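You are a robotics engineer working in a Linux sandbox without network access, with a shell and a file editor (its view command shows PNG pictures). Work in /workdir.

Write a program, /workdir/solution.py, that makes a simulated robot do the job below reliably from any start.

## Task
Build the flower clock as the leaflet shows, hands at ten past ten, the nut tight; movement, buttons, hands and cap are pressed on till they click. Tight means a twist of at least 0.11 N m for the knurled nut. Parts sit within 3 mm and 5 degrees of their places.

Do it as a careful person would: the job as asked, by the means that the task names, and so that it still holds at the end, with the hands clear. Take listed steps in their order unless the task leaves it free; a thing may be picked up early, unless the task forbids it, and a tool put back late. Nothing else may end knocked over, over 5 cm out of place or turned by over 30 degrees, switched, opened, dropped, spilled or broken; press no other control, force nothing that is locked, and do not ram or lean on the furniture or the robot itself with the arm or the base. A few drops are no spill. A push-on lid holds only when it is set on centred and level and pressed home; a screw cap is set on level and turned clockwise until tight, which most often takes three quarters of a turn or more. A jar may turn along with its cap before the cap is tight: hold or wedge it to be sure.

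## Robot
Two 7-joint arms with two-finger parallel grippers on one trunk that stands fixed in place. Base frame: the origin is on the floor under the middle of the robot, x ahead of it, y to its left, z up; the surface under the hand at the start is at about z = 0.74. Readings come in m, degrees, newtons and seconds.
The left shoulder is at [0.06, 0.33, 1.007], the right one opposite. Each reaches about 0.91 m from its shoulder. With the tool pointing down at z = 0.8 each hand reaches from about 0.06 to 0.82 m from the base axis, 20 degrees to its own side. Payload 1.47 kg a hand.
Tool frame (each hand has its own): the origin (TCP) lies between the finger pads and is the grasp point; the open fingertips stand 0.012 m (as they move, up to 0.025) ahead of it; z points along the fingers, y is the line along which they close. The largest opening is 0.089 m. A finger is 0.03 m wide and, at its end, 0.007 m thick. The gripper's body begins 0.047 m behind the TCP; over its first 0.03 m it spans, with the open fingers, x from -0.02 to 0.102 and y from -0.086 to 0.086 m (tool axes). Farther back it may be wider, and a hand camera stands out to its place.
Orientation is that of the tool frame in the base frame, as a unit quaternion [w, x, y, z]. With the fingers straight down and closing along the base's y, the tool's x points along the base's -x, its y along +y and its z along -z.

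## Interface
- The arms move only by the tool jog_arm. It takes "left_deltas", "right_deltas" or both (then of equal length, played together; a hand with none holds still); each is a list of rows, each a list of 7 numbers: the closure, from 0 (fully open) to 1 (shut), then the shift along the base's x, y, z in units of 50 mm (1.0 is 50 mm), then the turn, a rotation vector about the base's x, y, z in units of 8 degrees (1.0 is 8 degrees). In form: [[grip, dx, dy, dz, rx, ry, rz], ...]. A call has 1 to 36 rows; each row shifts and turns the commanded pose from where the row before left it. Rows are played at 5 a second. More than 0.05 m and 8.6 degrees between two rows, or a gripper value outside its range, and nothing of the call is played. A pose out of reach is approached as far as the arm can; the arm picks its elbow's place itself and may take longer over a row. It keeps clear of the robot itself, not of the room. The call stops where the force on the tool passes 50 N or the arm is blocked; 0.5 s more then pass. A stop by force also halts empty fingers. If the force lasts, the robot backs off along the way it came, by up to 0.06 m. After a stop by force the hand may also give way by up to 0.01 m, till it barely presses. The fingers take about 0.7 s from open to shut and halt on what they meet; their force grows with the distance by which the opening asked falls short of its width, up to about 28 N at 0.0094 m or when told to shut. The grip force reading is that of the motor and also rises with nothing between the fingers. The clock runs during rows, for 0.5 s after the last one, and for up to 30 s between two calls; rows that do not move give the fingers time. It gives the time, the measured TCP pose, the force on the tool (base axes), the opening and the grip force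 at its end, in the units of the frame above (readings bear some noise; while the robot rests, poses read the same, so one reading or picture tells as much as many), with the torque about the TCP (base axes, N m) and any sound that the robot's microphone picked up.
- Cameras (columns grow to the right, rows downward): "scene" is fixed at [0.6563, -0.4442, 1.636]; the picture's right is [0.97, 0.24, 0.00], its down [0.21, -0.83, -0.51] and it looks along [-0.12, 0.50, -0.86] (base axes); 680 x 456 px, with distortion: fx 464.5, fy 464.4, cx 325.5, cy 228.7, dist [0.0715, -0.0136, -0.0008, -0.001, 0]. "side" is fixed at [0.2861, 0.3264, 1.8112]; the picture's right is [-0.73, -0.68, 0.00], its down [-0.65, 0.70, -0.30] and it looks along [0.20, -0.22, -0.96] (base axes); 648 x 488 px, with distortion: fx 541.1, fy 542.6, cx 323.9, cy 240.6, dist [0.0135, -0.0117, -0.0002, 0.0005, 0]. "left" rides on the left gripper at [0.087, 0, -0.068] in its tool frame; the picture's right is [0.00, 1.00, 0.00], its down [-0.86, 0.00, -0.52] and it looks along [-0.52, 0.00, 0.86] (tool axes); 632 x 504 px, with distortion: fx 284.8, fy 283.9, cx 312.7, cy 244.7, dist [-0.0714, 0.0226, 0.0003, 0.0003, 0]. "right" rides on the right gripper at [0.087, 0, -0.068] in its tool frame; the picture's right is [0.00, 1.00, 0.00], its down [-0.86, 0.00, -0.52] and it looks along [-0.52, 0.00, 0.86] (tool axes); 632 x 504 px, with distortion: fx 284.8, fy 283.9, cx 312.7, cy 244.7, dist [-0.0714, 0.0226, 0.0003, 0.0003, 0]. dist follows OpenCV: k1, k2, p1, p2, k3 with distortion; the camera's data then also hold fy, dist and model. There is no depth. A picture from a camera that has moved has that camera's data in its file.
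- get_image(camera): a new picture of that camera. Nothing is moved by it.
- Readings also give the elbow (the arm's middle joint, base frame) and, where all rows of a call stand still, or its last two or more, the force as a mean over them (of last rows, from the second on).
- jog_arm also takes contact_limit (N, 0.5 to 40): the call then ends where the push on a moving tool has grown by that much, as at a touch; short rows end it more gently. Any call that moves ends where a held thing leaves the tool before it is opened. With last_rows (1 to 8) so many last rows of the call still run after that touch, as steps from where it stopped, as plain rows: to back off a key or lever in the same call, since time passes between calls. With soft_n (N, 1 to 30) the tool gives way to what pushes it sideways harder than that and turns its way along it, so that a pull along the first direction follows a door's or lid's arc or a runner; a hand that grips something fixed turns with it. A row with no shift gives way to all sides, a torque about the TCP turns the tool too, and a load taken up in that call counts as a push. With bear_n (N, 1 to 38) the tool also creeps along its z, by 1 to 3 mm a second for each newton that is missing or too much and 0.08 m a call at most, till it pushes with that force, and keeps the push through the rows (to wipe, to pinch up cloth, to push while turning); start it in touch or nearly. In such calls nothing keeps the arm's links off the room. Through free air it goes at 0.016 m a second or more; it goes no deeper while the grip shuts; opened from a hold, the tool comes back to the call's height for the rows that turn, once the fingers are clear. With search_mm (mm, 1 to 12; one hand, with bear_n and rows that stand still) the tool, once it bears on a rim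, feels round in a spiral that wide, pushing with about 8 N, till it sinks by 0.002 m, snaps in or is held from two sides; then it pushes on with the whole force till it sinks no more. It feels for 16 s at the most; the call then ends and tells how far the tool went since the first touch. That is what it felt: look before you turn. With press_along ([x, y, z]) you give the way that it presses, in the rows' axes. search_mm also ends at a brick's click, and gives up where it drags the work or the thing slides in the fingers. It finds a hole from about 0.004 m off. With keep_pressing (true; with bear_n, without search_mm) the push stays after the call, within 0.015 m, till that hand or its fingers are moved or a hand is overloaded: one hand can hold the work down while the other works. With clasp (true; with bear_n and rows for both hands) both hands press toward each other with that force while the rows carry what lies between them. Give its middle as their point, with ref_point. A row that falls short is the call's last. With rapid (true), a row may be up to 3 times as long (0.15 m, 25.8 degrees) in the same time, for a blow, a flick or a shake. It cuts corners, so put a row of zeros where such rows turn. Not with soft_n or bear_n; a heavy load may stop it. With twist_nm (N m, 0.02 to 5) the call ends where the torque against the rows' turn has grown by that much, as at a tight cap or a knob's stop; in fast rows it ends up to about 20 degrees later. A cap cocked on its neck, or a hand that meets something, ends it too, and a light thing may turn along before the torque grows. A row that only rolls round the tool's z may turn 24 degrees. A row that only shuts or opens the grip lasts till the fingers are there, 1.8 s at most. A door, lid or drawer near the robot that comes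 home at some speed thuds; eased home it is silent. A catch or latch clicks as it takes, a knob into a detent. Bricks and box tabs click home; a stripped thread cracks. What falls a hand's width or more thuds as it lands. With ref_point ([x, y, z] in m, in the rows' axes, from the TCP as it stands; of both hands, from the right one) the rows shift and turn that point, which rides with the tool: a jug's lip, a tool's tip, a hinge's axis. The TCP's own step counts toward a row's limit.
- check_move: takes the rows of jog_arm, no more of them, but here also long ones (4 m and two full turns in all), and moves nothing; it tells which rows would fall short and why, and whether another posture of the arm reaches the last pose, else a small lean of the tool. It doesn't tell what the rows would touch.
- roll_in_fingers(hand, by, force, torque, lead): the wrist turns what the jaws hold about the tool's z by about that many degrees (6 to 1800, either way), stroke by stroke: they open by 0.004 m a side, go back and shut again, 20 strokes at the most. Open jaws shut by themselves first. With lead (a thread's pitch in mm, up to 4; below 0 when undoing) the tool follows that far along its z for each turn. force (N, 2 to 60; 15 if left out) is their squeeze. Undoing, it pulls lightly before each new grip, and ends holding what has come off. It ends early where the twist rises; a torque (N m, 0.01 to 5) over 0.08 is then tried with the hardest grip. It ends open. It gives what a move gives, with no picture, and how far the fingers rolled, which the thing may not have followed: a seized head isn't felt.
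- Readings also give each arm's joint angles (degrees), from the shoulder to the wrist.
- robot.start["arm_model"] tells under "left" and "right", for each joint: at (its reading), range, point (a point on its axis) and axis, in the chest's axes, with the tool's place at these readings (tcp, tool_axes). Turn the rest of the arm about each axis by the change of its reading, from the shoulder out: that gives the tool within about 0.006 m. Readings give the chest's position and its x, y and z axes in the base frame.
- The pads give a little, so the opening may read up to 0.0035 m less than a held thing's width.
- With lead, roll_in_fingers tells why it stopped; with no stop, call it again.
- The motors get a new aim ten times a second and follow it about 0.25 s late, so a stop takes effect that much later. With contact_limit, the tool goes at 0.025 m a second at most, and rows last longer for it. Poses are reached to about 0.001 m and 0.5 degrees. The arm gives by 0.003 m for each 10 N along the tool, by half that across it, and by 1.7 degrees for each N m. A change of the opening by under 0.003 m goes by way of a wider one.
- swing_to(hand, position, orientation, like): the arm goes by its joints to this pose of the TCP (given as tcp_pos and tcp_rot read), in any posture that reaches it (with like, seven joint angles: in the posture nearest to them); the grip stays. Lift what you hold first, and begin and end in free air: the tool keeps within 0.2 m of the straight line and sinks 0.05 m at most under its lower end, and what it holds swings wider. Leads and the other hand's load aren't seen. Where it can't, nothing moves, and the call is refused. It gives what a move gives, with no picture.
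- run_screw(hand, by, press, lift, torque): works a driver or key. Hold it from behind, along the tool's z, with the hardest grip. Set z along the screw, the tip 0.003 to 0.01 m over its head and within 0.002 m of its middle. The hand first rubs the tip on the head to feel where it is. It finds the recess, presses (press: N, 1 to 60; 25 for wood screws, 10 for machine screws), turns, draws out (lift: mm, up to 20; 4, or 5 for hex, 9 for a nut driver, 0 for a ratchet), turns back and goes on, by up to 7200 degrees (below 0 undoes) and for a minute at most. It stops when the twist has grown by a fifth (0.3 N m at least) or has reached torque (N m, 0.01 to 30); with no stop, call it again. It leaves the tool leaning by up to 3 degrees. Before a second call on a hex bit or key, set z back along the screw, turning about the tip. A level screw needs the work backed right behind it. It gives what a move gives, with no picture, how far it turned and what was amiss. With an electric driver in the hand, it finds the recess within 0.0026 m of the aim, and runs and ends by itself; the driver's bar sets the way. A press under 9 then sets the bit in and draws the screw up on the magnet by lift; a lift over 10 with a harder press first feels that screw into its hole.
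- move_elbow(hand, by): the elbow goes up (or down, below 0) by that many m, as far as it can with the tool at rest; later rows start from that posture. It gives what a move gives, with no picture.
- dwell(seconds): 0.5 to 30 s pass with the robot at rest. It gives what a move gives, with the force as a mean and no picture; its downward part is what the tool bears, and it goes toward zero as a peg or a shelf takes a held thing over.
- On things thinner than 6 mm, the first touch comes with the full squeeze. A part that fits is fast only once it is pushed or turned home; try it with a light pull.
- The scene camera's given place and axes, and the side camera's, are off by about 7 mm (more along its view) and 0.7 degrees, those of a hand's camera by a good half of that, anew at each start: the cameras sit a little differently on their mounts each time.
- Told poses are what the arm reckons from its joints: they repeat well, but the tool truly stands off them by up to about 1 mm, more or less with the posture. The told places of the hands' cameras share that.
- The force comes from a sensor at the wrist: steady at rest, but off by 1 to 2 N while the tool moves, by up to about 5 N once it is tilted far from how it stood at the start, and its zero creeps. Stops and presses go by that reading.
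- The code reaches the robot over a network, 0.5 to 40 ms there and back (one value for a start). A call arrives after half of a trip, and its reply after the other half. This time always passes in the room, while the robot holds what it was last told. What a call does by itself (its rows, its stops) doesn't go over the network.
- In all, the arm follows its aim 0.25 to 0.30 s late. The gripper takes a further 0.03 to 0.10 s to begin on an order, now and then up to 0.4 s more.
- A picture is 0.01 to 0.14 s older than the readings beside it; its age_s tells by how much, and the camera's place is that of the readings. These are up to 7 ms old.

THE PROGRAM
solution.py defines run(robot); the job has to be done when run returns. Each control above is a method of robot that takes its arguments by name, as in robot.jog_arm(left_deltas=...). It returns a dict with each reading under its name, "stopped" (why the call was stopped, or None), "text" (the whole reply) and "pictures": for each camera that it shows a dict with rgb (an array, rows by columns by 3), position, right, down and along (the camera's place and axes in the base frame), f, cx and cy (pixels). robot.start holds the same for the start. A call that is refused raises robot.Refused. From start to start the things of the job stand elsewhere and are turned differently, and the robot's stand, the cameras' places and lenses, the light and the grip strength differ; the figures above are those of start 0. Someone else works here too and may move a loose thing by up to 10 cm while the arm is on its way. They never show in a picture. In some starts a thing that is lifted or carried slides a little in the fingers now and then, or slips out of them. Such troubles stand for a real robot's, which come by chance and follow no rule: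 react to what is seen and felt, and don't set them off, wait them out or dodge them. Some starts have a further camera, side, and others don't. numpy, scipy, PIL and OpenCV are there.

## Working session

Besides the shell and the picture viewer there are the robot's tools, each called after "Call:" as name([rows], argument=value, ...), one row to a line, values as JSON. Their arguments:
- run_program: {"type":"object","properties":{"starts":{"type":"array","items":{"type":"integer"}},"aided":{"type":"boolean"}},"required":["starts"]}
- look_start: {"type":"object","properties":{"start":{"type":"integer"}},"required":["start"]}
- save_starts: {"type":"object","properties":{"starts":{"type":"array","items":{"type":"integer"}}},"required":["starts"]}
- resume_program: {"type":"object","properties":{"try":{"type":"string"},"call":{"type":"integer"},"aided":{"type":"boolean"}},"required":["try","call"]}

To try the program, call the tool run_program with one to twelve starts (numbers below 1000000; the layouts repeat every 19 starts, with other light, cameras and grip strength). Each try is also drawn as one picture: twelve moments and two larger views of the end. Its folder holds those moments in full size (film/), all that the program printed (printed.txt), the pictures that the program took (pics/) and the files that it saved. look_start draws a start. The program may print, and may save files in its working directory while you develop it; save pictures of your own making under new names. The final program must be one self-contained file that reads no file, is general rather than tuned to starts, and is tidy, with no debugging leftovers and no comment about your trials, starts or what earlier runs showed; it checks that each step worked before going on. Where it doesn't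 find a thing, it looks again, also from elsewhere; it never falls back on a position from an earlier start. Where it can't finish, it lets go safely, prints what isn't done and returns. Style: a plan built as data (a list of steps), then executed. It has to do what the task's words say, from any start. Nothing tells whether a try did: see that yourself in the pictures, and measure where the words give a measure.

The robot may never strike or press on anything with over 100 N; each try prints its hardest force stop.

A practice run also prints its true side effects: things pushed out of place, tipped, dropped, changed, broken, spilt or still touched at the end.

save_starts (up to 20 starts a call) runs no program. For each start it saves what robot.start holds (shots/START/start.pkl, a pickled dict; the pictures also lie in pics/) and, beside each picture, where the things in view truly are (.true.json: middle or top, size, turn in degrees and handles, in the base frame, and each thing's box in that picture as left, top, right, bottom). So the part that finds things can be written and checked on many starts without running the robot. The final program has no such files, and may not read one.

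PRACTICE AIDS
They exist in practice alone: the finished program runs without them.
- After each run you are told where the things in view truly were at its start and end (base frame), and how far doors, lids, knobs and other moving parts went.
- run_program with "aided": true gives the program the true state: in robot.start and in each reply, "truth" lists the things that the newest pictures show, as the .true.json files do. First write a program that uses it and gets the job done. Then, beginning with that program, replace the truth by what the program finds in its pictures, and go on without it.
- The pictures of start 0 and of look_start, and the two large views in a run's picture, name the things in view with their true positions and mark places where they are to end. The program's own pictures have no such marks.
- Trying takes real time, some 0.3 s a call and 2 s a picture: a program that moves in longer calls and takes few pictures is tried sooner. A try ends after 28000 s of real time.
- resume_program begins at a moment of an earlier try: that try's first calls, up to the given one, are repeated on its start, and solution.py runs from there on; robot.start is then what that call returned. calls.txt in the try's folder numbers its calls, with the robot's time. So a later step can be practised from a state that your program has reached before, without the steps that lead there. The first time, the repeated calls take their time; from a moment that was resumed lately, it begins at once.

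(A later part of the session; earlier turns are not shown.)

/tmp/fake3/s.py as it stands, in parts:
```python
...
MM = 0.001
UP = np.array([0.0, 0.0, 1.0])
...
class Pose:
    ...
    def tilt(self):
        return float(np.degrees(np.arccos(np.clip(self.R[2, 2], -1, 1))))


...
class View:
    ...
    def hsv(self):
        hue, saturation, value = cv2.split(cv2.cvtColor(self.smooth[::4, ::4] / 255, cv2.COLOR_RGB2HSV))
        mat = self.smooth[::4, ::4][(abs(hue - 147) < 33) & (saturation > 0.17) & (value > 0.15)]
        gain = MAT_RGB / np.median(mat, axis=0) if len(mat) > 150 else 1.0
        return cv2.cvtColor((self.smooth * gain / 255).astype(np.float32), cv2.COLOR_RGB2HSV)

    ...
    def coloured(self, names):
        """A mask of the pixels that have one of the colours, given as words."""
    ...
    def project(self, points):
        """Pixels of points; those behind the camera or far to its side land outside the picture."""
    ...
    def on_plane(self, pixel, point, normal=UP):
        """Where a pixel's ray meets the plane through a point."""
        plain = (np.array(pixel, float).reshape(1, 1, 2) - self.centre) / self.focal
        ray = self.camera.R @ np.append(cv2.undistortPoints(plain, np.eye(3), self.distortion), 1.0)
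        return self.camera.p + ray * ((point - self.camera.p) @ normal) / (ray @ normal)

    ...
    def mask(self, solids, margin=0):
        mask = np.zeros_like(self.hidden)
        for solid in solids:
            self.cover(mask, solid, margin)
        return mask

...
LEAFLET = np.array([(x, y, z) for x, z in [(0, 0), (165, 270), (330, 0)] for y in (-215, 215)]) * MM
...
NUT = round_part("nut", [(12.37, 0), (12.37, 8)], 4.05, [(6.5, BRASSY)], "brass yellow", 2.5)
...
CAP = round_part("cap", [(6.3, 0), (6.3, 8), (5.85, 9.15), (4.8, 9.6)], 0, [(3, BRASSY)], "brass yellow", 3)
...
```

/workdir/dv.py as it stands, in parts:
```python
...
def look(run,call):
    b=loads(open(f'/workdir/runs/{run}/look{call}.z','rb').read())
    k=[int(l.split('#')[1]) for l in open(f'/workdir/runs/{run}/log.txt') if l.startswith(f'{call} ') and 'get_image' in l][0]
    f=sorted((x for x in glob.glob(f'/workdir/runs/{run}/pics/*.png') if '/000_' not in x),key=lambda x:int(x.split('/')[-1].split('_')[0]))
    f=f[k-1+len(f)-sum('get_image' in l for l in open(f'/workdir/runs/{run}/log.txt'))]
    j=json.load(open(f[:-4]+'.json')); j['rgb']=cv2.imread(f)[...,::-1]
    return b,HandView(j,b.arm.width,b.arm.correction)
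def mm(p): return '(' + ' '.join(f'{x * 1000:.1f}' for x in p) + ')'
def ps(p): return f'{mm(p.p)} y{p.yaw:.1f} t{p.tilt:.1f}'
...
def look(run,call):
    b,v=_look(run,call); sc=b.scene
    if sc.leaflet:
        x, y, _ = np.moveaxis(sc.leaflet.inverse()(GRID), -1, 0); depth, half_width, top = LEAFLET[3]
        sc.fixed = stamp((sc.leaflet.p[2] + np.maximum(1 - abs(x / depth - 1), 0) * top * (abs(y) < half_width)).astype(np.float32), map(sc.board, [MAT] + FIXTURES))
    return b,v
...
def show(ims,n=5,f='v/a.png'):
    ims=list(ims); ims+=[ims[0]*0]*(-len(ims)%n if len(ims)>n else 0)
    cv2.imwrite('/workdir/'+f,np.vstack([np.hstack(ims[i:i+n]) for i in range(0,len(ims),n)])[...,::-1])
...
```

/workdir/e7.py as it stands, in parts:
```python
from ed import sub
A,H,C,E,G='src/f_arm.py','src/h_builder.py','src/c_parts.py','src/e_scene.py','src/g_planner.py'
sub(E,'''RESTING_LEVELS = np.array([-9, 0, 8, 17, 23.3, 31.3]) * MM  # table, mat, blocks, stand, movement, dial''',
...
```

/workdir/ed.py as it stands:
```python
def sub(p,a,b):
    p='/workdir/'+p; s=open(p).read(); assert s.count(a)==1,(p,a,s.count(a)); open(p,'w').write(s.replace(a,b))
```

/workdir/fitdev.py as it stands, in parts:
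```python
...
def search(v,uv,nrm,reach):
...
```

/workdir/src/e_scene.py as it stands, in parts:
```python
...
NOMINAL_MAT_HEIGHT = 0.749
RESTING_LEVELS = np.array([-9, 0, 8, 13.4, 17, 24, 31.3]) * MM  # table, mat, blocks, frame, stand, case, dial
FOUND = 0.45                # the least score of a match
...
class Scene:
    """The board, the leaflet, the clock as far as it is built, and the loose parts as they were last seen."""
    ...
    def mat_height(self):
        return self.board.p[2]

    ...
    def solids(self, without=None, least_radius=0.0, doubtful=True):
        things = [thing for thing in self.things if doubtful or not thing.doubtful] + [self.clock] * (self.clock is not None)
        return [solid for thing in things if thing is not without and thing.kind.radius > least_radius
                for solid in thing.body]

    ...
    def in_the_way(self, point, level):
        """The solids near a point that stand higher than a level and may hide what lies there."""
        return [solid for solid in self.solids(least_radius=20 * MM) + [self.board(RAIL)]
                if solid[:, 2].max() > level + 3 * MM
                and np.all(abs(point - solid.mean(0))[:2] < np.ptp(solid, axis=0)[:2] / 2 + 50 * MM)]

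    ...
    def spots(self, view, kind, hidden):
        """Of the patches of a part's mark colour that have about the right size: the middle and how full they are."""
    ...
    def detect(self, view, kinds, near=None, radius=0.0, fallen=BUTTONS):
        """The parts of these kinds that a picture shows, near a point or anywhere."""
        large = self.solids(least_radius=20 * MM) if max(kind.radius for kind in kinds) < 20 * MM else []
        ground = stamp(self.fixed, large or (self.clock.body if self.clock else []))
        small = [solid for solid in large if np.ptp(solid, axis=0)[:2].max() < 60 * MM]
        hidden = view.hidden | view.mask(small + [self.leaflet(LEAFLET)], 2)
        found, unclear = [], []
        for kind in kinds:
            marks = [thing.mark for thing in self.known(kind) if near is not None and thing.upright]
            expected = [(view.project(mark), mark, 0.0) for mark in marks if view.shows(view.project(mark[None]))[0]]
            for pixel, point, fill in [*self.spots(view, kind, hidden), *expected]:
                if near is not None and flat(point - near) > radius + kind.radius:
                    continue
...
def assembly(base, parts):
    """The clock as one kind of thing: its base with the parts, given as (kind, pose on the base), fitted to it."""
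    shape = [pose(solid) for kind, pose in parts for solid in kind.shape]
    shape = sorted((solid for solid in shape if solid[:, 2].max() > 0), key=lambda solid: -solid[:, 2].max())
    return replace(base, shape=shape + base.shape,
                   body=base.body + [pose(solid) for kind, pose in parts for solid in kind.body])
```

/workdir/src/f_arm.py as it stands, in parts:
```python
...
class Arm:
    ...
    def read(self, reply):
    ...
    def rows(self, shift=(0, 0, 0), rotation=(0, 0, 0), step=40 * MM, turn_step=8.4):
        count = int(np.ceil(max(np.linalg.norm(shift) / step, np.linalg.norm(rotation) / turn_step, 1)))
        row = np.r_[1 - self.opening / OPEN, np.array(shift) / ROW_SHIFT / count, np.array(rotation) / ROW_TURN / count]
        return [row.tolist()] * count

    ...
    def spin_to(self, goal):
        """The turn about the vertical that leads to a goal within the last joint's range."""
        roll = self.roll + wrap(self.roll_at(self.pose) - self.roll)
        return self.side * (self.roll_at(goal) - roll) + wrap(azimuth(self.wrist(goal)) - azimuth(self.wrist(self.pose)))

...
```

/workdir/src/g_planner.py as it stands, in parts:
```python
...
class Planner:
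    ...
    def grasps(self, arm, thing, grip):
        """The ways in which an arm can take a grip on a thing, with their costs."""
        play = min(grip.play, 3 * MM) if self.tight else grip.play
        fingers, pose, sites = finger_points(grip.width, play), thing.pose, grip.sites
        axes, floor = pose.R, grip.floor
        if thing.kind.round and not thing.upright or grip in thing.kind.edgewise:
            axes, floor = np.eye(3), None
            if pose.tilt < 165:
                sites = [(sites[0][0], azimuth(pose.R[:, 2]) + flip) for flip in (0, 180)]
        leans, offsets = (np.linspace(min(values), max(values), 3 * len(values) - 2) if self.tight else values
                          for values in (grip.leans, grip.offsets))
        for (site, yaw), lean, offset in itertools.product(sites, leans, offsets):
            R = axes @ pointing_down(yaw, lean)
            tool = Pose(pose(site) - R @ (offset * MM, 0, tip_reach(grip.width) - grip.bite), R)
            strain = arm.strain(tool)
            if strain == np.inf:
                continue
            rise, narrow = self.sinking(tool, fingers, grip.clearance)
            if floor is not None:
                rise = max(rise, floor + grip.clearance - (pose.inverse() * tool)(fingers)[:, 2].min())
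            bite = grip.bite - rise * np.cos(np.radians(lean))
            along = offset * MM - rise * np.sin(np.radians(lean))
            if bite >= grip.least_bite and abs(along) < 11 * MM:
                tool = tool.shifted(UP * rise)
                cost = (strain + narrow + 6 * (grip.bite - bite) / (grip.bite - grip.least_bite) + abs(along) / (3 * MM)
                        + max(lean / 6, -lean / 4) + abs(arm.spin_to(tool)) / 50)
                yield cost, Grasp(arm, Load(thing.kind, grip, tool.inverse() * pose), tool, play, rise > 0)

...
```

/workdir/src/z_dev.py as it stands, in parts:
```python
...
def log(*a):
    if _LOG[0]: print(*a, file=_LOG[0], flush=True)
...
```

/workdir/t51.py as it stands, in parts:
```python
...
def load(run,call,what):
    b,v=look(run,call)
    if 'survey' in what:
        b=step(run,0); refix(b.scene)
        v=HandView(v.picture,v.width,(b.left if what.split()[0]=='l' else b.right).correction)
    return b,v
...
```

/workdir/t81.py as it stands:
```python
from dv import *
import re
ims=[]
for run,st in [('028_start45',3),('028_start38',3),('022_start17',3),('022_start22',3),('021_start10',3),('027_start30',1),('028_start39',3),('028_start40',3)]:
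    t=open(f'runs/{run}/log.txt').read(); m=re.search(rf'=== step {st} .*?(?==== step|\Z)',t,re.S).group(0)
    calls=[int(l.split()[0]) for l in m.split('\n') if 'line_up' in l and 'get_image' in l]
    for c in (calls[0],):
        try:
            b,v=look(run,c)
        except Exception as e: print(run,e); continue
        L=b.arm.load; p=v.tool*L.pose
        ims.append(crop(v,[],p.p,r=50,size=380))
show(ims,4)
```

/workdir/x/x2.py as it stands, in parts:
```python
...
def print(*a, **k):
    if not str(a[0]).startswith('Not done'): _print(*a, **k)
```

View /workdir/v/a.png

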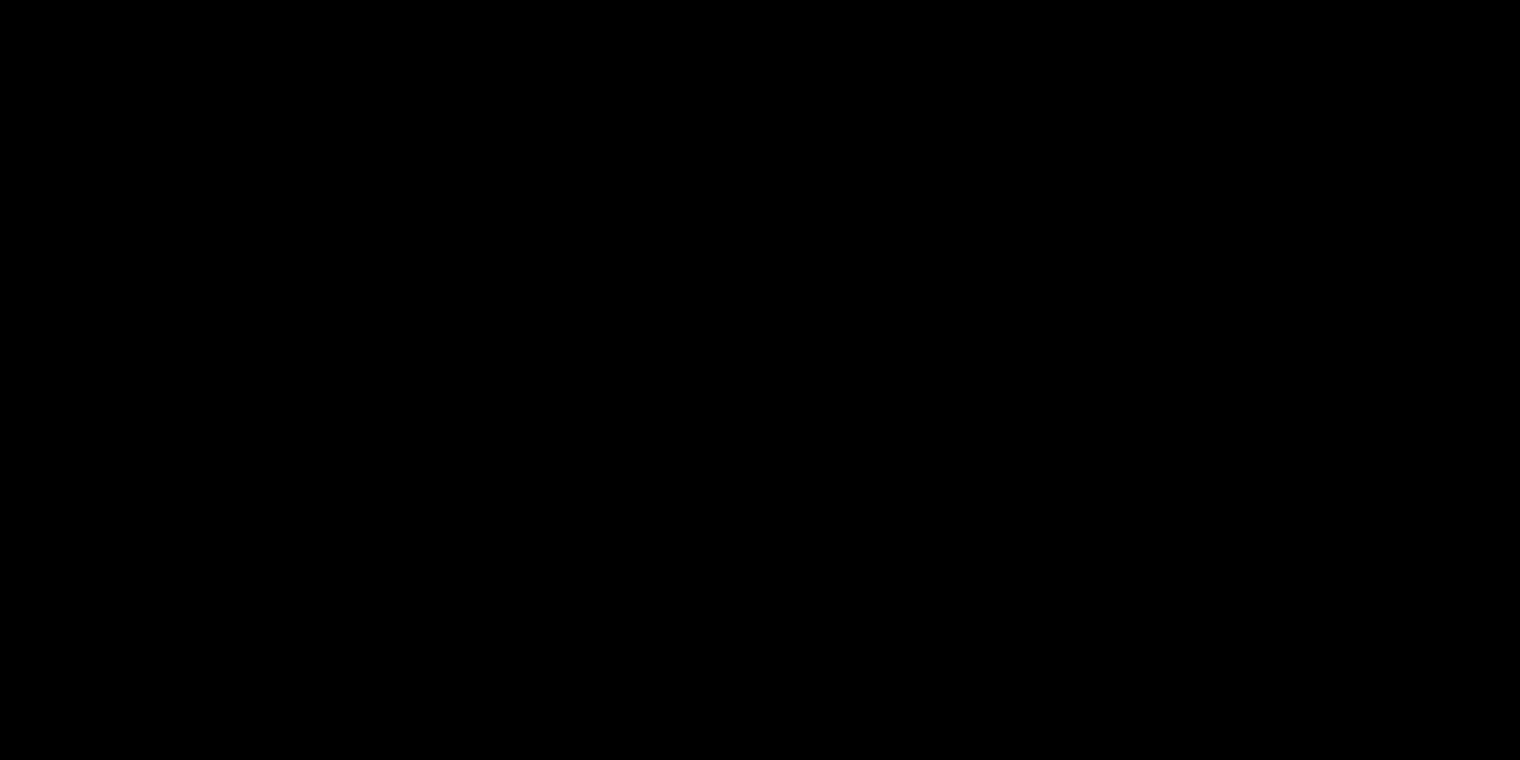

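```bash
cd /workdir && cat lab.py | head -50; cat >> dv.py <<'E'
def raw(v,at,r=50,size=380):
    uv=v.project(np.asarray(at,float)); M=np.array([[size/(2*r),0,size/2-uv[0]*size/(2*r)],[0,size/(2*r),size/2-uv[1]*size/(2*r)]])
    return cv2.warpAffine(v.rgb,M,(size,size),flags=cv2.INTER_CUBIC)
E
sed -i 's/crop(v,\[\],p.p,r=50,size=380)/raw(v,p.p,50,380)/' t81.py && python t81.py
```

```text
"""dev helpers on top of the src modules"""
import sys,glob,json,pickle,time,os
sys.path.insert(0,'/workdir')
for _f in sorted(glob.glob('/workdir/src/[a-y]_*.py')): exec(compile(open(_f).read(),_f,'exec'))
from geo import load_cam
from mont import mont
np.set_printoptions(precision=4,suppress=True,linewidth=200)
def fixpose(f): return Pose(f[:3],turn(f[3:]))
def pics14(s): return sorted(x for x in glob.glob(f'/workdir/runs/014_start{s}/pics/*.png') if '/000_' not in x)
def truth(s): 
    T={}
    for f in glob.glob(f'/workdir/shots/{s}/pics/*.true.json'):
        for t in json.load(open(f))['things']: T[(t['name'],tuple(t['centre']))]=t
    return list(T.values())
def dial_xy(s): return np.array([t for t in truth(s) if 'dial' in t['name']][0]['centre'][:2])
def draw(v,solids,size=500,pad=10,behind=(),box=None):
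    P,uv,n=v.outline(solids,behind)
    if len(uv)==0: return np.zeros((50,50,3),np.uint8)
    lo=np.maximum(uv.min(0)-pad,0).astype(int); hi=np.minimum(uv.max(0)+pad,v.rgb.shape[1::-1]).astype(int)
    if box is not None: lo,hi=np.array(box[:2]),np.array(box[2:])
    k=size/max(hi-lo)
    im=cv2.resize(v.rgb[lo[1]:hi[1],lo[0]:hi[0]],None,fx=k,fy=k,interpolation=cv2.INTER_CUBIC)
    if im.mean()<90: im=(255*(im/255.)**.6).astype(np.uint8)
    for p in uv: cv2.circle(im,tuple(((p-lo+.5)*k-.5).round().astype(int).tolist()),1 if k>3 else 0,(255,0,0),-1)
    return im
def ortho(v,pose,z,half,res,c=(0,0)):
    n=int(2*half/res); g=(np.arange(n)-(n-1)/2)*res
    X=c[0]-g[:,None]+0*g[None]; Y=c[1]-g[None]+0*g[:,None]
    return sample(v.rgb,v.project(pose(np.dstack([X,Y,np.full_like(X,z)]))),cv2.INTER_CUBIC)
def grid(im,half,res,step=.01,c=(0,0)):
    im=im.copy(); n=im.shape[0]
    for k in np.arange(-20,21):
        for ax in (0,1):
            i=int(round((n-1)/2-(k*step-c[ax])/res))
            if 0<=i<n:
                if ax==0: im[i,::4]=(255,0,0) if k==0 else (0,0,255)
                else: im[::4,i]=(255,0,0) if k==0 else (0,0,255)
    return im
```

View /workdir/v/a.png

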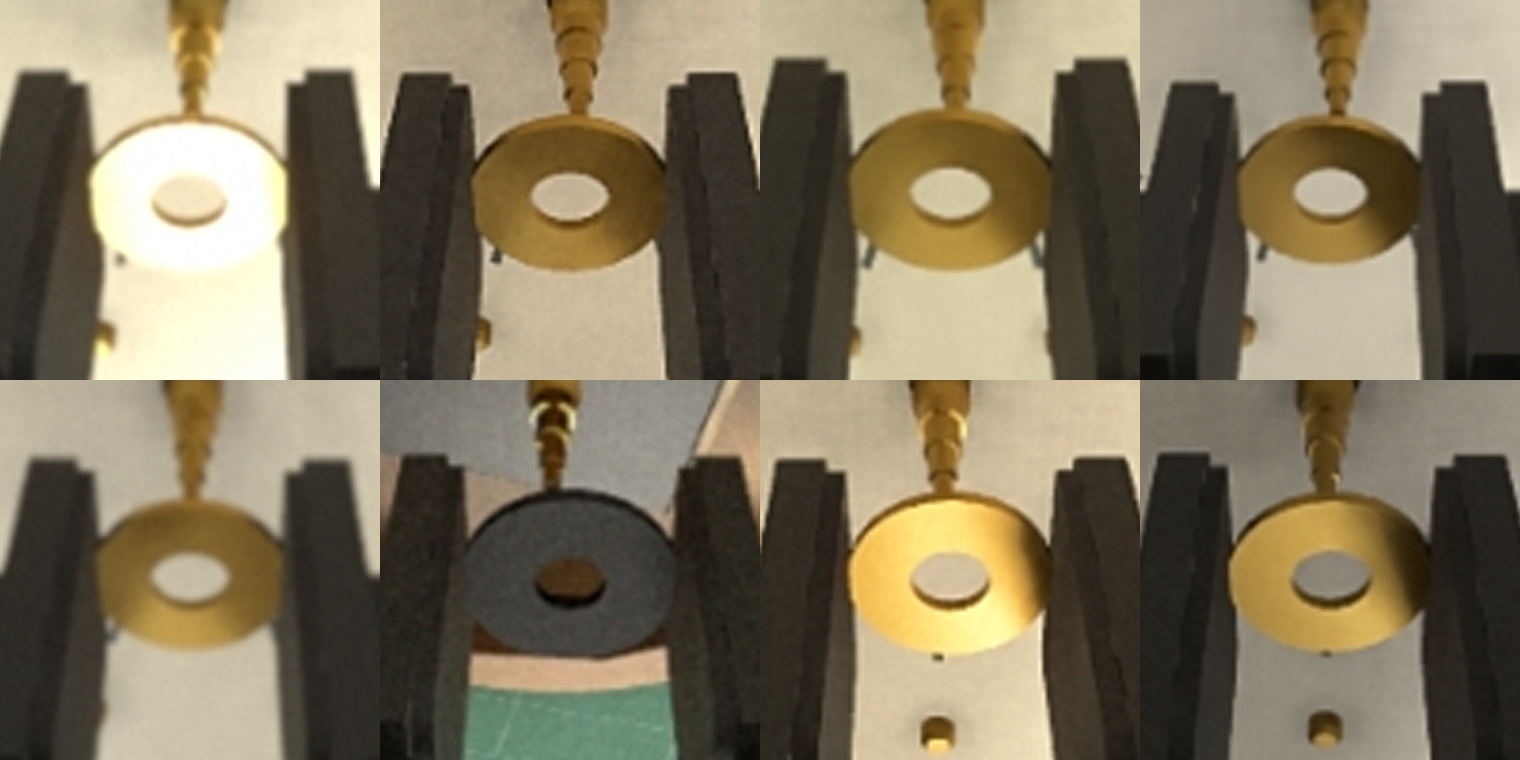

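```bash
cd /workdir && cat > t80.py <<'E'
import glob,re,sys,numpy as np
for st,name,W in ((3,'brass',22.1),(1,'rubber',26.1)):
  print(name); rows=[]
  for f in sorted(glob.glob('runs/02[1-9]_start*/log.txt')+glob.glob('runs/03*_start*/log.txt')):
    t=open(f).read(); m=re.search(rf'=== step {st} .*?(?==== step|\Z)',t,re.S); by=re.search(r'survey.*board \([^)]*\) y([-\d.]+)',t)
    if not m or not by: continue
    pg=None
    for l in m.group(0).split('\n'):
        if 'plan_grasp' in l: pg=l
        if 'close_on' in l:
            w=float(re.search(r' w([\d.]+) g',l).group(1)); y=float(re.search(r' yaw ([-\d]+)',pg).group(1))
            rows.append((y%360,float(by.group(1)),w,f[5:16])); break
  print('; '.join(f'{y:.0f} b{b:.1f} w{w}' for y,b,w,f in sorted(rows)))
E
python t80.py; python - <<'E'
import json,glob
for s in range(19):
    T={}
    for f in glob.glob(f'/workdir/shots/{s}/pics/*.true.json'):
        for t in json.load(open(f))['things']:
            if 'washer' in t['name']: T[t['name']]={k:v for k,v in t.items() if 'turn' in k}
    print(s,T,end=' | ') if s<6 else None
E
```

```text
brass
165 b-0.1 w21.2; 165 b0.0 w20.4; 165 b0.0 w21.1; 165 b-0.0 w21.2; 165 b0.1 w20.4; 180 b-0.4 w22.1; 180 b-0.2 w21.8; 180 b-0.2 w22.0; 180 b-0.2 w22.0; 180 b-0.2 w22.1; 180 b-0.1 w21.9; 180 b-0.1 w22.1; 180 b-0.0 w21.8; 180 b-0.0 w21.8; 180 b-0.0 w21.9; 180 b-0.0 w22.0; 180 b0.0 w22.0; 180 b0.0 w22.0; 180 b0.0 w22.0; 180 b0.1 w21.9; 180 b0.1 w22.0; 180 b0.1 w22.0; 180 b0.1 w22.0; 180 b0.1 w22.1; 180 b0.1 w22.1; 180 b0.2 w22.0; 195 b-0.1 w21.1
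rubber
180 b-0.4 w26.0; 180 b-0.3 w26.1; 180 b-0.2 w26.0; 180 b-0.2 w26.0; 180 b-0.2 w26.1; 180 b-0.2 w26.1; 180 b-0.1 w25.8; 180 b-0.1 w25.9; 180 b-0.1 w26.0; 180 b-0.1 w26.0; 180 b0.0 w25.9; 180 b-0.0 w26.0; 180 b0.0 w26.0; 180 b-0.0 w26.0; 180 b0.0 w26.0; 180 b0.0 w26.0; 180 b0.0 w26.0; 180 b-0.0 w26.1; 180 b-0.0 w26.1; 180 b-0.0 w26.1; 180 b-0.0 w26.1; 180 b-0.0 w26.1; 180 b0.1 w25.8; 180 b0.1 w25.9; 180 b0.1 w25.9; 180 b0.1 w25.9; 180 b0.1 w26.0; 180 b0.1 w26.0; 180 b0.1 w26.0; 180 b0.2 w26.0; 180 b0.2 w26.0; 180 b0.5 w26.0; 195 b-0.1 w24.8
0 {'rubber washer': {}, 'brass washer': {}} | 1 {'rubber washer': {}, 'brass washer': {}} | 2 {'rubber washer': {}, 'brass washer': {}} | 3 {'rubber washer': {}, 'brass washer': {}} | 4 {'rubber washer': {}, 'brass washer': {}} | 5 {'rubber washer': {}, 'brass washer': {}} | 
```

```bash
cd /workdir && PYTHONPATH=. python - <<'E'
import ed
ed.sub('src/g_planner.py',"+ max(lean / 6, -lean / 4) + abs(arm.spin_to(tool)) / 50)","+ max(lean / 6, -lean / 4) + abs(arm.spin_to(tool)) / 50 + 12 * (grip.gentle and yaw % 90 != 0))")
E
for s in 38 40; do echo == $s; grep -A400 "=== step 4 " runs/028_start$s/log.txt | grep -E "INJECT|seen_at|get_image|close_on|TROUBLE" | head -14 | cut -c1-170; done
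cat > t82.py <<'E'
from dv import *
import re,sys
ims=[]
for run in ['028_start38','028_start40','028_start39','028_start43']:
    t=open(f'runs/{run}/log.txt').read(); m=t[t.rindex('INJECT'):]
    calls=[int(l.split()[0]) for l in m.split('\n') if 'get_image' in l]
    for c in calls[:2]:
        b,v=look(run,c); print(run,c)
        ims.append(cv2.resize(v.rgb,(474,378),interpolation=cv2.INTER_AREA))
show(ims,4)
E
python t82.py
```

```text
== 38
143 l take.inspect.look_from.look get_image #41
147 276s l take.grasp.close_on 1r d(0.0 0.0 0.0) a0  -> (550.1 265.8 776.3) F[0.5, 0.2, -0.2] Tz-0.01 w24.1 g27.9 q-1,-8  
   INJECT drop at row 13
152 l find_clock.look_from.look get_image #42
154 l look_from.look get_image #43
156 l on_seat.look get_image #44
   seen_at 0.0s: nut (542.6 119.7 784.4) y-0.1 t0.7 s0.29 miss (-0.3 -0.1 0.8) y0.0 t0.0 [sup 0.30 n73 b0.16]
   seen_at 0.0s: nut (543.1 119.9 785.4) y-0.1 t0.7 s0.28 miss (0.3 0.1 1.9) y0.0 t0.0 [sup 0.31 n74 b-0.04]
   seen_at 0.0s: nut (542.7 119.7 792.5) y-0.1 t0.7 s0.08 miss (-0.1 -0.2 9.0) y-0.0 t0.0 [sup 0.13 n91 b-0.07]
   seen_at 0.0s: nut (542.9 120.3 796.2) y-0.1 t0.7 s0.04 miss (0.0 0.3 12.7) y0.0 t0.0 [sup 0.09 n99 b0.10]
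   seen_at 0.0s: nut (543.1 120.4 799.6) y-0.1 t0.7 s0.05 miss (0.2 0.4 16.1) y-0.0 t0.0 [sup 0.12 n108 b0.05]
   seen_at 0.0s: nut (542.8 119.8 803.4) y-0.1 t0.7 s0.04 miss (-0.0 -0.3 19.8) y0.0 t0.0 [sup 0.12 n111 b-0.17]
158 l on_seat.look get_image #45
   seen_at 0.0s: nut (543.3 120.0 783.8) y-0.1 t0.7 s0.40 miss (0.3 0.1 0.3) y-0.0 t0.0 [sup 0.42 n74 b0.07]
== 40
586 l take.inspect.look_from.look get_image #175
590 1099s l take.grasp.close_on 1r d(0.0 0.0 0.0) a0  -> (501.1 265.1 775.9) F[0.1, 0.4, -0.2] Tz-0.01 w24.8 g28.2 q2,10  
   INJECT drop at row 11
595 l find_clock.look_from.look get_image #176
597 l look_from.look get_image #177
599 l on_seat.look get_image #178
   seen_at 0.0s: nut (495.6 117.5 784.3) y-0.3 t0.7 s0.26 miss (0.1 0.8 0.8) y-0.0 t0.0 [sup 0.29 n73 b0.10]
   seen_at 0.0s: nut (495.7 116.9 785.0) y-0.3 t0.7 s0.24 miss (0.2 0.2 1.5) y0.0 t0.0 [sup 0.27 n75 b0.01]
   seen_at 0.0s: nut (495.4 116.4 791.0) y-0.3 t0.7 s0.07 miss (-0.0 -0.5 7.5) y0.0 t0.0 [sup 0.11 n95 b0.04]
   seen_at 0.0s: nut (495.2 116.6 797.4) y-0.3 t0.7 s0.04 miss (-0.2 -0.3 13.8) y-0.0 t0.0 [sup 0.14 n102 b0.05]
   seen_at 0.0s: nut (495.5 116.7 797.8) y-0.3 t0.7 s0.05 miss (0.1 -0.3 14.3) y0.0 t0.0 [sup 0.14 n109 b0.05]
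   seen_at 0.0s: nut (495.5 116.6 803.0) y-0.3 t0.7 s0.03 miss (0.1 -0.4 19.5) y0.0 t0.0 [sup 0.11 n113 b-0.10]
601 l on_seat.look get_image #179
   seen_at 0.0s: nut (495.9 117.3 784.8) y-0.3 t0.7 s0.38 miss (0.5 0.2 1.3) y0.0 t0.0 [sup 0.39 n76 b0.17]
028_start38 152
028_start38 154
028_start40 595
028_start40 597
028_start39 609
028_start39 611
028_start43 740
028_start43 742
```

View /workdir/v/a.png

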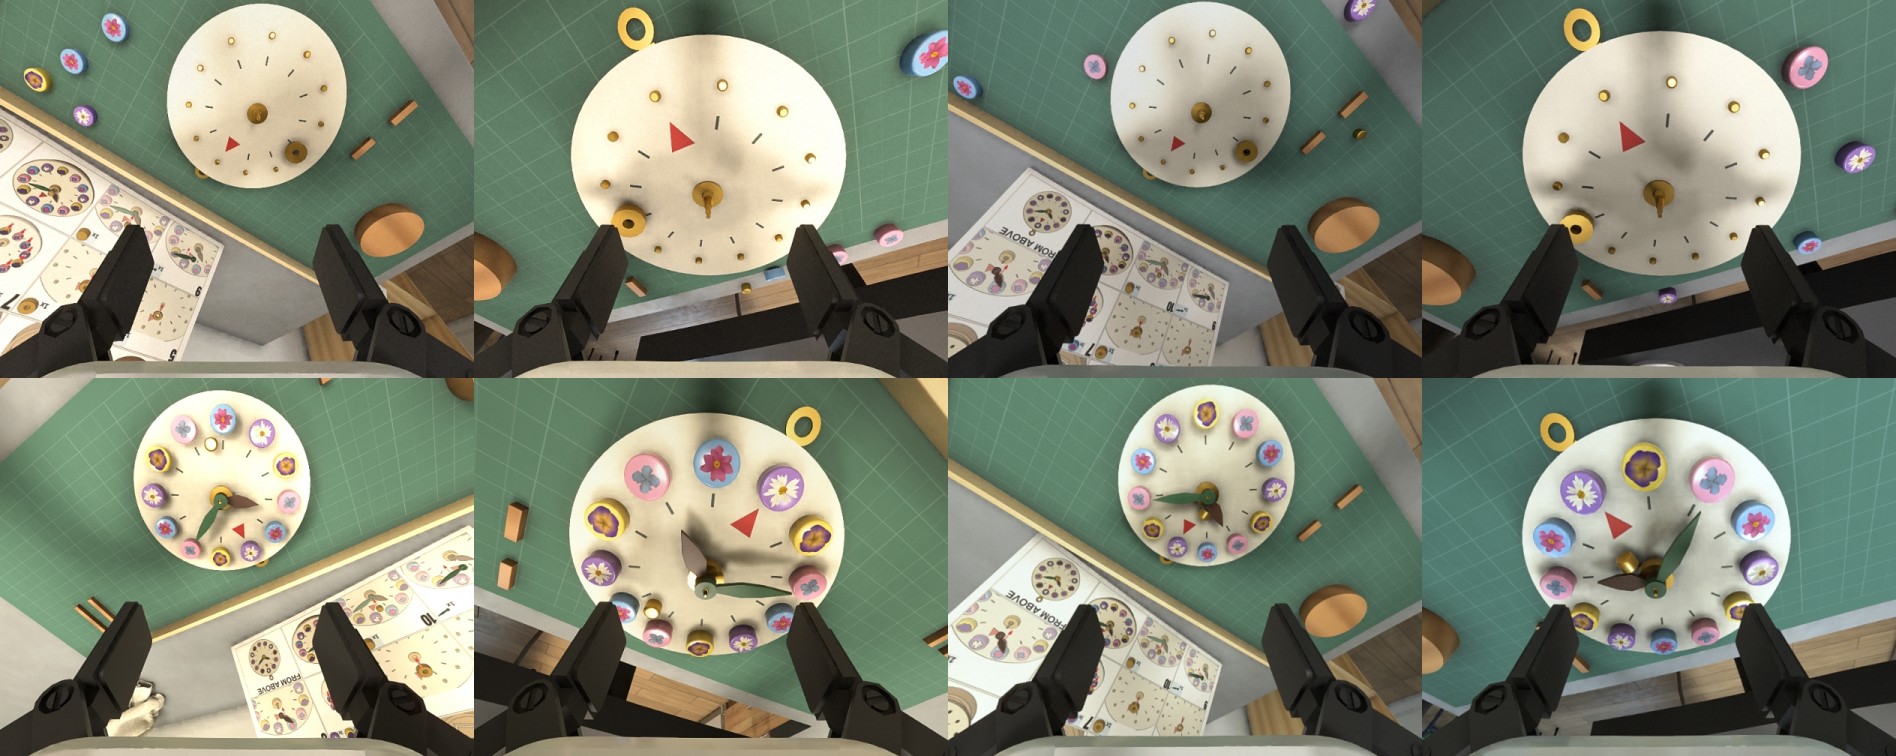

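```bash
cd /workdir && cat > t83.py <<'E'
import glob,re,collections,numpy as np
D=collections.defaultdict(list)
for f in sorted(glob.glob('runs/02[2-9]_start*/log.txt')+glob.glob('runs/03*_start*/log.txt')):
    L=open(f).read().split('\n')
    for i,l in enumerate(L):
        if l.startswith('=== step') and 'seen_at' in L[i-1] or (i==len(L)-1 and False):
            m=re.search(r'seen_at [\d.]+s: (.*?) \(.* s([\d.]+) miss',L[i-1]); D[m.group(1)].append(float(m.group(2)))
        if 'seen_at' in l and ' cap ' in l and 'withdraw' in L[i+1]: D['cap'].append(float(re.search(r' s([\d.]+) miss',l).group(1)))
for k,v in D.items(): print(k,len(v),np.sort(v)[:8],np.median(v))
E
python t83.py; cat > t84.py <<'E'
from dv import *
for run,calls,kind in [('028_start38',(152,154,156),NUT),('028_start40',(595,597),NUT),('028_start39',(609,611),CAP),('028_start43',(740,742),CAP)]:
    for c in calls:
        b,v=look(run,c); sc=b.scene
        large=sc.solids(least_radius=20*MM); small=[s for s in large if np.ptp(s,axis=0)[:2].max()<60*MM]
        hidden=v.hidden|v.mask(small+[sc.leaflet(LEAFLET)],2)
        sp=[(np.round(p).tolist(),round(f,2)) for p,_,f in sc.spots(v,kind,hidden)]
        th=sc.detect(v,[kind],fallen=[kind])
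        print(run,c,sp,[(ps(t.pose),round(t.score,2),t.dbg) for t in th])
E
python t84.py 2>&1 | sed 's/np.float64//g'
```

```text
movement 26 [0.73 0.74 0.74 0.76 0.76 0.77 0.77 0.78] 0.795
rubber washer 26 [0.15 1.   1.   1.   1.   1.   1.   1.  ] 1.0
dial 20 [0.08 0.98 0.99 0.99 0.99 1.   1.   1.  ] 1.0
brass washer 19 [0.06 0.87 0.88 0.91 0.92 0.93 0.94 0.96] 0.97
nut 17 [0.04 0.04 0.86 0.87 0.9  0.91 0.93 0.93] 0.93
purple button 50 [0.66 0.69 0.71 0.72 0.72 0.73 0.74 0.74] 0.78
yellow button 49 [0.68 0.71 0.72 0.72 0.74 0.74 0.75 0.75] 0.8
pink button 49 [0.51 0.62 0.62 0.65 0.67 0.68 0.69 0.7 ] 0.8
blue button 48 [0.64 0.67 0.73 0.73 0.74 0.75 0.77 0.77] 0.845
hour hand 14 [0.49 0.7  0.84 0.84 0.87 0.87 0.89 0.91] 0.9
minute hand 13 [0.53 0.56 0.64 0.64 0.68 0.73 0.77 0.86] 0.77
cap 11 [0.68 0.71 0.84 0.85 0.86 0.87 0.88 0.9 ] 0.87
028_start38 152 [([50.0, 106.0], (0.51)), ([420.0, 438.0], (0.84)), ([480.0, 194.0], (0.06)), ([506.0, 342.0], (0.04)), ([534.0, 150.0], (0.09)), ([543.0, 154.0], (0.04))] [('(667.7 -95.7 758.2) y140.3 t83.3', (0.57), (0.76, (0.69), 1.0, (-0.02)))]
028_start38 154 [([32.0, 334.0], (0.08)), ([188.0, 292.0], (0.09)), ([205.0, 311.0], (0.12)), ([205.0, 311.0], (0.12)), ([216.0, 380.0], (0.08)), ([363.0, 384.0], (0.23))] []
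028_start38 156 [([30.0, 324.0], (0.04)), ([51.0, 344.0], (0.02)), ([188.0, 292.0], (0.09)), ([204.0, 310.0], (0.12)), ([216.0, 380.0], (0.08)), ([363.0, 384.0], (0.23))] []
028_start40 595 [([12.0, 129.0], (0.04)), ([403.0, 208.0], (0.25)), ([403.0, 208.0], (0.26)), ([447.0, 432.0], (0.39)), ([475.0, 192.0], (0.02)), ([498.0, 184.0], (0.03)), ([521.0, 266.0], (0.03)), ([530.0, 140.0], (0.05)), ([536.0, 148.0], (0.03)), ([536.0, 378.0], (0.13)), ([538.0, 264.0], (0.04)), ([532.0, 384.0], (0.11)), ([550.0, 179.0], (0.2))] []
028_start40 597 [([54.0, 350.0], (0.07)), ([192.0, 296.0], (0.09)), ([211.0, 316.0], (0.22))] []
028_start39 609 [([281.0, 88.0], (0.45)), ([612.0, 14.0], (0.52))] []
028_start39 611 [([46.0, 247.0], (0.13)), ([58.0, 174.0], (0.11)), ([61.0, 210.0], (0.05)), ([612.0, 24.0], (0.55)), ([616.0, 343.0], (0.28)), ([626.0, 362.0], (0.1))] []
028_start43 740 [([342.0, 182.0], (0.63)), ([412.0, 432.0], (0.38)), ([470.0, 206.0], (0.1)), ([484.0, 194.0], (0.16)), ([544.0, 286.0], (0.12))] []
028_start43 742 [([214.0, 374.0], (0.08)), ([274.0, 250.0], (0.8))] []
```

```bash
cd /workdir && cat > t85.py <<'E'
from dv import *
ims=[]
for run,c,kind,px in [('028_start38',152,NUT,(394,203)),('028_start38',154,NUT,(205,296)),('028_start40',595,NUT,(396,203)),('028_start39',609,CAP,(281,88)),('028_start39',611,CAP,(238,306)),('028_start43',740,CAP,(342,182)),('028_start43',742,CAP,(274,250))]:
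    b,v=look(run,c); sc=b.scene; p=v.on_plane(px,UP*.785); im=raw(v,p,36,260); 
    m=copy.copy(v); m.rgb=(v.rgb*(0.4+0.6*v.coloured(kind.mark)[...,None])).astype(np.uint8)
    large=sc.solids(least_radius=20*MM); small=[s for s in large if np.ptp(s,axis=0)[:2].max()<60*MM]
    m.rgb[...,2]=np.maximum(m.rgb[...,2],v.mask(small,2)*160)
    ims.append(np.vstack([im,raw(m,p,36,260)])); print(run,c,v.hsv[px[1]+4,px[0]-6],mm(p))
show(ims,7)
E
python t85.py
```

```text
028_start38 152 [38.9   0.68  0.46] (547.5 183.4 785.0)
028_start38 154 [38.52  0.85  0.36] (544.9 185.9 785.0)
028_start40 595 [38.83  0.7   0.44] (500.0 186.3 785.0)
028_start39 609 [48.76  0.27  0.68] (552.6 39.0 785.0)
028_start39 611 [66.39  0.1   0.87] (553.5 39.2 785.0)
028_start43 740 [38.32  0.51  0.48] (609.6 133.3 785.0)
028_start43 742 [37.15  0.69  0.42] (605.4 134.2 785.0)
```

View /workdir/v/a.png

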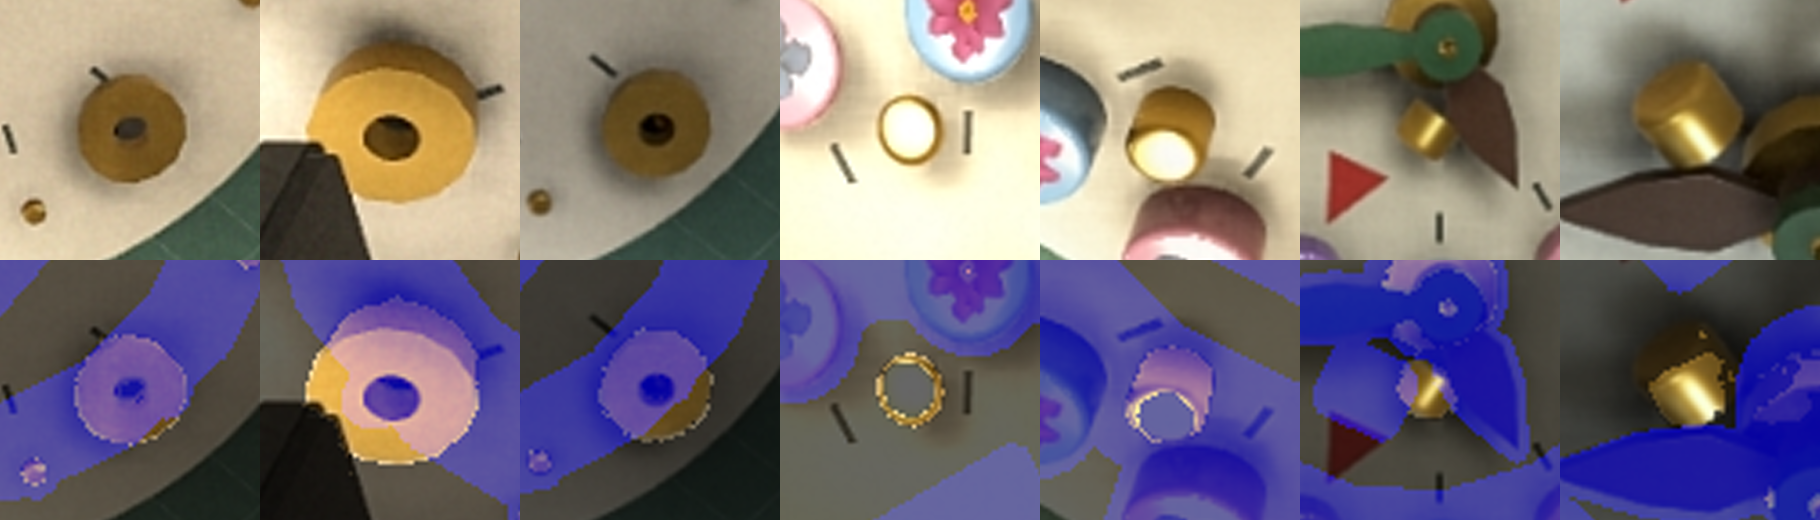

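```bash
cd /workdir && PYTHONPATH=. python - <<'E'
import ed
ed.sub('src/e_scene.py','''    return replace(base, shape=shape + base.shape,
                   body=base.body + [pose(solid) for kind, pose in parts for solid in kind.body])''','''    body = [pose(solid) for kind, pose in parts for solid in kind.body]
    body = [solid for solid in body if solid[:, 2].max() > 0 or max(map(flat, solid)) > base.radius]
    return replace(base, shape=shape + base.shape, body=base.body + body)''')
ed.sub('src/e_scene.py','''small = [solid for solid in large if np.ptp(solid, axis=0)[:2].max() < 60 * MM]''','''small = [solid for solid in large if 7 * MM < np.ptp(solid, axis=0).max() < 60 * MM]''')
ed.sub('src/e_scene.py','''if solid[:, 2].max() > level + 3 * MM''','''if solid[:, 2].max() > level + 5 * MM''')
ed.sub('dv.py','''    if sc.leaflet:
        x, y''','''    if sc.clock is not None and b.fitted: sc.clock.kind=assembly(b.base,b.fitted)
    if sc.leaflet:
        x, y''')
E
cat > t84.py <<'E'
from dv import *
import lab
for run,calls,kind in [('028_start38',(152,154,156),NUT),('028_start40',(595,597),NUT),('028_start39',(609,611),CAP),('028_start43',(740,742),CAP)]:
    for c in calls:
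        b,v=look(run,c); sc=b.scene
        print(run,c)
        oj=lab.distinctness
        def dj(view,t,h):
            r=oj(view,t,h); print('    dist',ps(t.pose),round(t.score,2),t.dbg,round(r,2)); return r
        lab.distinctness=dj
        th=sc.detect(v,[kind],fallen=[kind]); lab.distinctness=oj
        print('  ->',[(ps(t.pose),round(t.score,2)) for t in th])
E
python t84.py 2>&1 | sed 's/np.float64//g'
```

```text
028_start38 152
    dist (667.7 -95.7 758.2) y140.3 t83.3 0.64 (0.76, (0.69), 1.0, (-0.02)) 0.89
    dist (864.0 618.0 749.4) y132.1 t61.2 0.63 (0.7, (0.81), 1.0, (-0.02)) 0.37
  -> [('(667.7 -95.7 758.2) y140.3 t83.3', (0.57))]
028_start38 154
    dist (371.9 143.6 745.0) y167.9 t28.1 0.56 (0.62, (0.81), 1.0, (0.09)) 0.67
  -> []
028_start38 156
    dist (371.7 144.7 744.5) y167.9 t27.4 0.49 (0.54, (0.75), 1.0, (0.29)) 0.71
  -> []
028_start40 595
  -> []
028_start40 597
  -> []
028_start39 609
  -> []
028_start39 611
    dist (654.4 -250.4 751.5) y-95.9 t22.1 0.46 (0.69, (0.5), 1.0, (0.01)) 0.18
  -> []
028_start43 740
    dist (908.0 595.4 745.1) y-167.8 t89.1 0.45 (0.54, (0.69), 1.0, (-0.05)) 0.26
  -> []
028_start43 742
  -> []
```

```bash
cd /workdir && cat > t86.py <<'E'
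from dv import *
import lab
def why(run,c,kind,px,r=25):
    b,v=look(run,c); sc=b.scene; print(run,c)
    ml,mf,lv=lab.match_level,lab.match_fallen,Scene.levels
    near=lambda p: np.hypot(p[0]-px[0],p[1]-px[1])<r
    def a(view,k,p,level,behind):
        t=ml(view,k,p,level,behind)
        if near(p): print('   level',round(level,4),len(behind),ps(t.pose),round(t.score,2),getattr(t,'dbg',None))
        return t
    def f(view,k,p,levels,behind):
        t=mf(view,k,p,levels,behind)
        if near(p): print('   fallen',np.round(levels,4),len(behind),ps(t.pose),round(t.score,2),getattr(t,'dbg',None))
        return t
    def l(s,view,k,p,g):
        x=lv(s,view,k,p,g)
        if near(p): print('   spot',p,np.round(x,4))
        return x
    lab.match_level,lab.match_fallen,Scene.levels=a,f,l
    t0=time.time(); th=sc.detect(v,[kind],fallen=[kind]); lab.match_level,lab.match_fallen,Scene.levels=ml,mf,lv
    print('  ->',[(ps(t.pose),round(t.score,2)) for t in th],round(time.time()-t0,1),'s clock z',sc.clock.pose.p[2].round(4),sc.clock.pose.tilt.__round__(2),'mat',sc.mat_height.round(4))
if __name__=='__main__':
  for x in [('028_start38',152,NUT,(394,203)),('028_start38',154,NUT,(205,296)),('028_start40',595,NUT,(396,203)),('028_start40',597,NUT,(205,303)),('028_start39',609,CAP,(281,88)),('028_start39',611,CAP,(238,306)),('028_start43',740,CAP,(342,182)),('028_start43',742,CAP,(274,250))]: why(*x)
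E
python t86.py 2>&1 | sed 's/np.float64//g'
```

```text
028_start38 152
   spot ((394.0), (203.0)) []
  -> [('(667.7 -95.7 758.2) y140.3 t83.3', (0.57))] 0.3 s clock z 0.7817 0.05 mat 0.7489
028_start38 154
   spot ((205.5), (293.0)) [0.75]
   level 0.749 5 (528.7 208.2 749.0) y0.0 t0.0 0.0 (0.0, 0.2, (0.0), 0.0)
   fallen [0.75] 5 (527.3 210.1 749.0) y0.0 t0.0 0.0 (0.0, 0.2, (0.0), 0.0)
  -> [] 0.2 s clock z 0.7813 0.53 mat 0.7489
028_start40 595
   spot ((397.5), (201.5)) []
  -> [] 0.4 s clock z 0.7817 0.11 mat 0.7487
028_start40 597
   spot ((206.0), (302.5)) [0.75]
   level 0.7487 3 (477.7 214.0 748.7) y0.0 t0.0 0.0 (0.0, 0.2, (0.0), 0.0)
   fallen [0.75] 3 (476.2 216.1 748.7) y0.0 t0.0 0.0 (0.0, 0.2, (0.0), 0.0)
  -> [] 0.1 s clock z 0.7814 0.61 mat 0.7487
028_start39 609
   spot ((281.0), (88.0)) []
  -> [] 0.0 s clock z 0.7817 0.1 mat 0.7487
028_start39 611
   spot ((237.5), (306.5)) []
  -> [] 0.4 s clock z 0.7816 0.09 mat 0.7487
028_start43 740
   spot ((340.5), (181.5)) []
  -> [] 0.1 s clock z 0.7809 0.25 mat 0.7486
028_start43 742
   spot ((274.5), (249.5)) []
  -> [] 0.0 s clock z 0.7813 0.06 mat 0.7486
```

```bash
cd /workdir && PYTHONPATH=. python - <<'E'
import ed
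ed.sub('src/e_scene.py','''RESTING_LEVELS = np.array([-9, 0, 8, 13.4, 17, 24, 31.3]) * MM  # table, mat, blocks, frame, stand, case, dial''','''# Over the mat: the table, the mat, the blocks, the case's frame, the stand, the case's rim, the dial on either.
RESTING_LEVELS = np.array([-9, 0, 8, 13.4, 17, 24, 30.2, 33]) * MM''')
E
python t86.py 2>&1 | sed 's/np.float64//g'
```

```text
028_start38 152
   spot ((394.0), (203.0)) [0.78]
   level 0.7818 0 (547.3 182.6 781.8) y-0.0 t0.0 0.87 (0.87, (1.0), 1.0, (0.02))
  -> [('(547.3 182.6 781.8) y-0.0 t0.0', (0.87)), ('(667.7 -95.7 758.2) y140.3 t83.3', (0.57))] 0.5 s clock z 0.7817 0.05 mat 0.7489
028_start38 154
   spot ((205.5), (293.0)) [0.75 0.78]
   level 0.749 5 (528.7 208.2 749.0) y0.0 t0.0 0.0 (0.0, 0.2, (0.0), 0.0)
   level 0.7822 0 (546.6 182.7 782.2) y0.0 t0.0 0.74 (0.77, (1.0), 1.0, (-0.44))
   fallen [0.75] 5 (527.3 210.1 749.0) y0.0 t0.0 0.0 (0.0, 0.2, (0.0), 0.0)
  -> [('(546.6 182.7 782.2) y0.0 t0.0', (0.59))] 0.3 s clock z 0.7813 0.53 mat 0.7489
028_start40 595
   spot ((397.5), (201.5)) [0.78]
   level 0.7819 0 (498.0 185.6 781.9) y-0.0 t0.0 0.95 (0.95, (1.0), 1.0, (-0.0))
  -> [('(498.0 185.6 781.9) y-0.0 t0.0', (0.76))] 0.4 s clock z 0.7817 0.11 mat 0.7487
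028_start40 597
   spot ((206.0), (302.5)) [0.75 0.78]
   level 0.7487 3 (477.7 214.0 748.7) y0.0 t0.0 0.0 (0.0, 0.2, (0.0), 0.0)
   level 0.7825 0 (497.8 185.1 782.5) y0.0 t0.0 0.71 (0.71, (1.0), 1.0, (-0.25))
   fallen [0.75] 3 (476.2 216.1 748.7) y0.0 t0.0 0.0 (0.0, 0.2, (0.0), 0.0)
  -> [('(497.8 185.1 782.5) y0.0 t0.0', (0.57))] 0.1 s clock z 0.7814 0.61 mat 0.7487
028_start39 609
   spot ((281.0), (88.0)) [0.78]
   level 0.7819 12 (552.6 39.1 781.9) y0.0 t0.0 0.25 (1.0, (0.0), 1.0, (-0.04))
   fallen [0.78] 5 (548.9 41.0 787.0) y-23.9 t71.7 0.64 (0.71, (0.81), 1.0, (0.15))
  -> [] 0.2 s clock z 0.7817 0.1 mat 0.7487
028_start39 611
   spot ((237.5), (306.5)) [0.78]
   level 0.7817 4 (553.7 39.0 781.7) y0.0 t0.0 0.59 (0.94, (0.38), 1.0, (-0.19))
   fallen [0.78] 0 (552.0 39.1 786.6) y-0.1 t69.8 0.83 (0.93, (0.81), 1.0, (-0.12))
  -> [('(552.0 39.1 786.6) y-0.1 t69.8', (0.83))] 0.5 s clock z 0.7816 0.09 mat 0.7487
028_start43 740
   spot ((340.5), (181.5)) [0.78]
   level 0.7814 14 (610.0 132.3 781.4) y0.0 t0.0 0.6 (0.6, (1.0), 1.0, (-0.12))
   fallen [0.78] 6 (615.7 133.9 786.2) y-143.7 t51.3 0.6 (0.67, (1.0), 1.0, (0.09))
  -> [('(610.0 132.3 781.4) y0.0 t0.0', (0.59))] 0.2 s clock z 0.7809 0.25 mat 0.7486
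028_start43 742
   spot ((274.5), (249.5)) [0.78]
   level 0.7814 13 (608.4 133.2 781.4) y0.0 t0.0 0.56 (0.56, (1.0), 1.0, (-0.11))
   fallen [0.78] 6 (612.0 133.8 784.9) y-144.0 t43.5 0.88 (0.98, (0.81), 1.0, (0.06))
  -> [('(612.0 133.8 784.9) y-144.0 t43.5', (0.63))] 0.2 s clock z 0.7813 0.06 mat 0.7486
```

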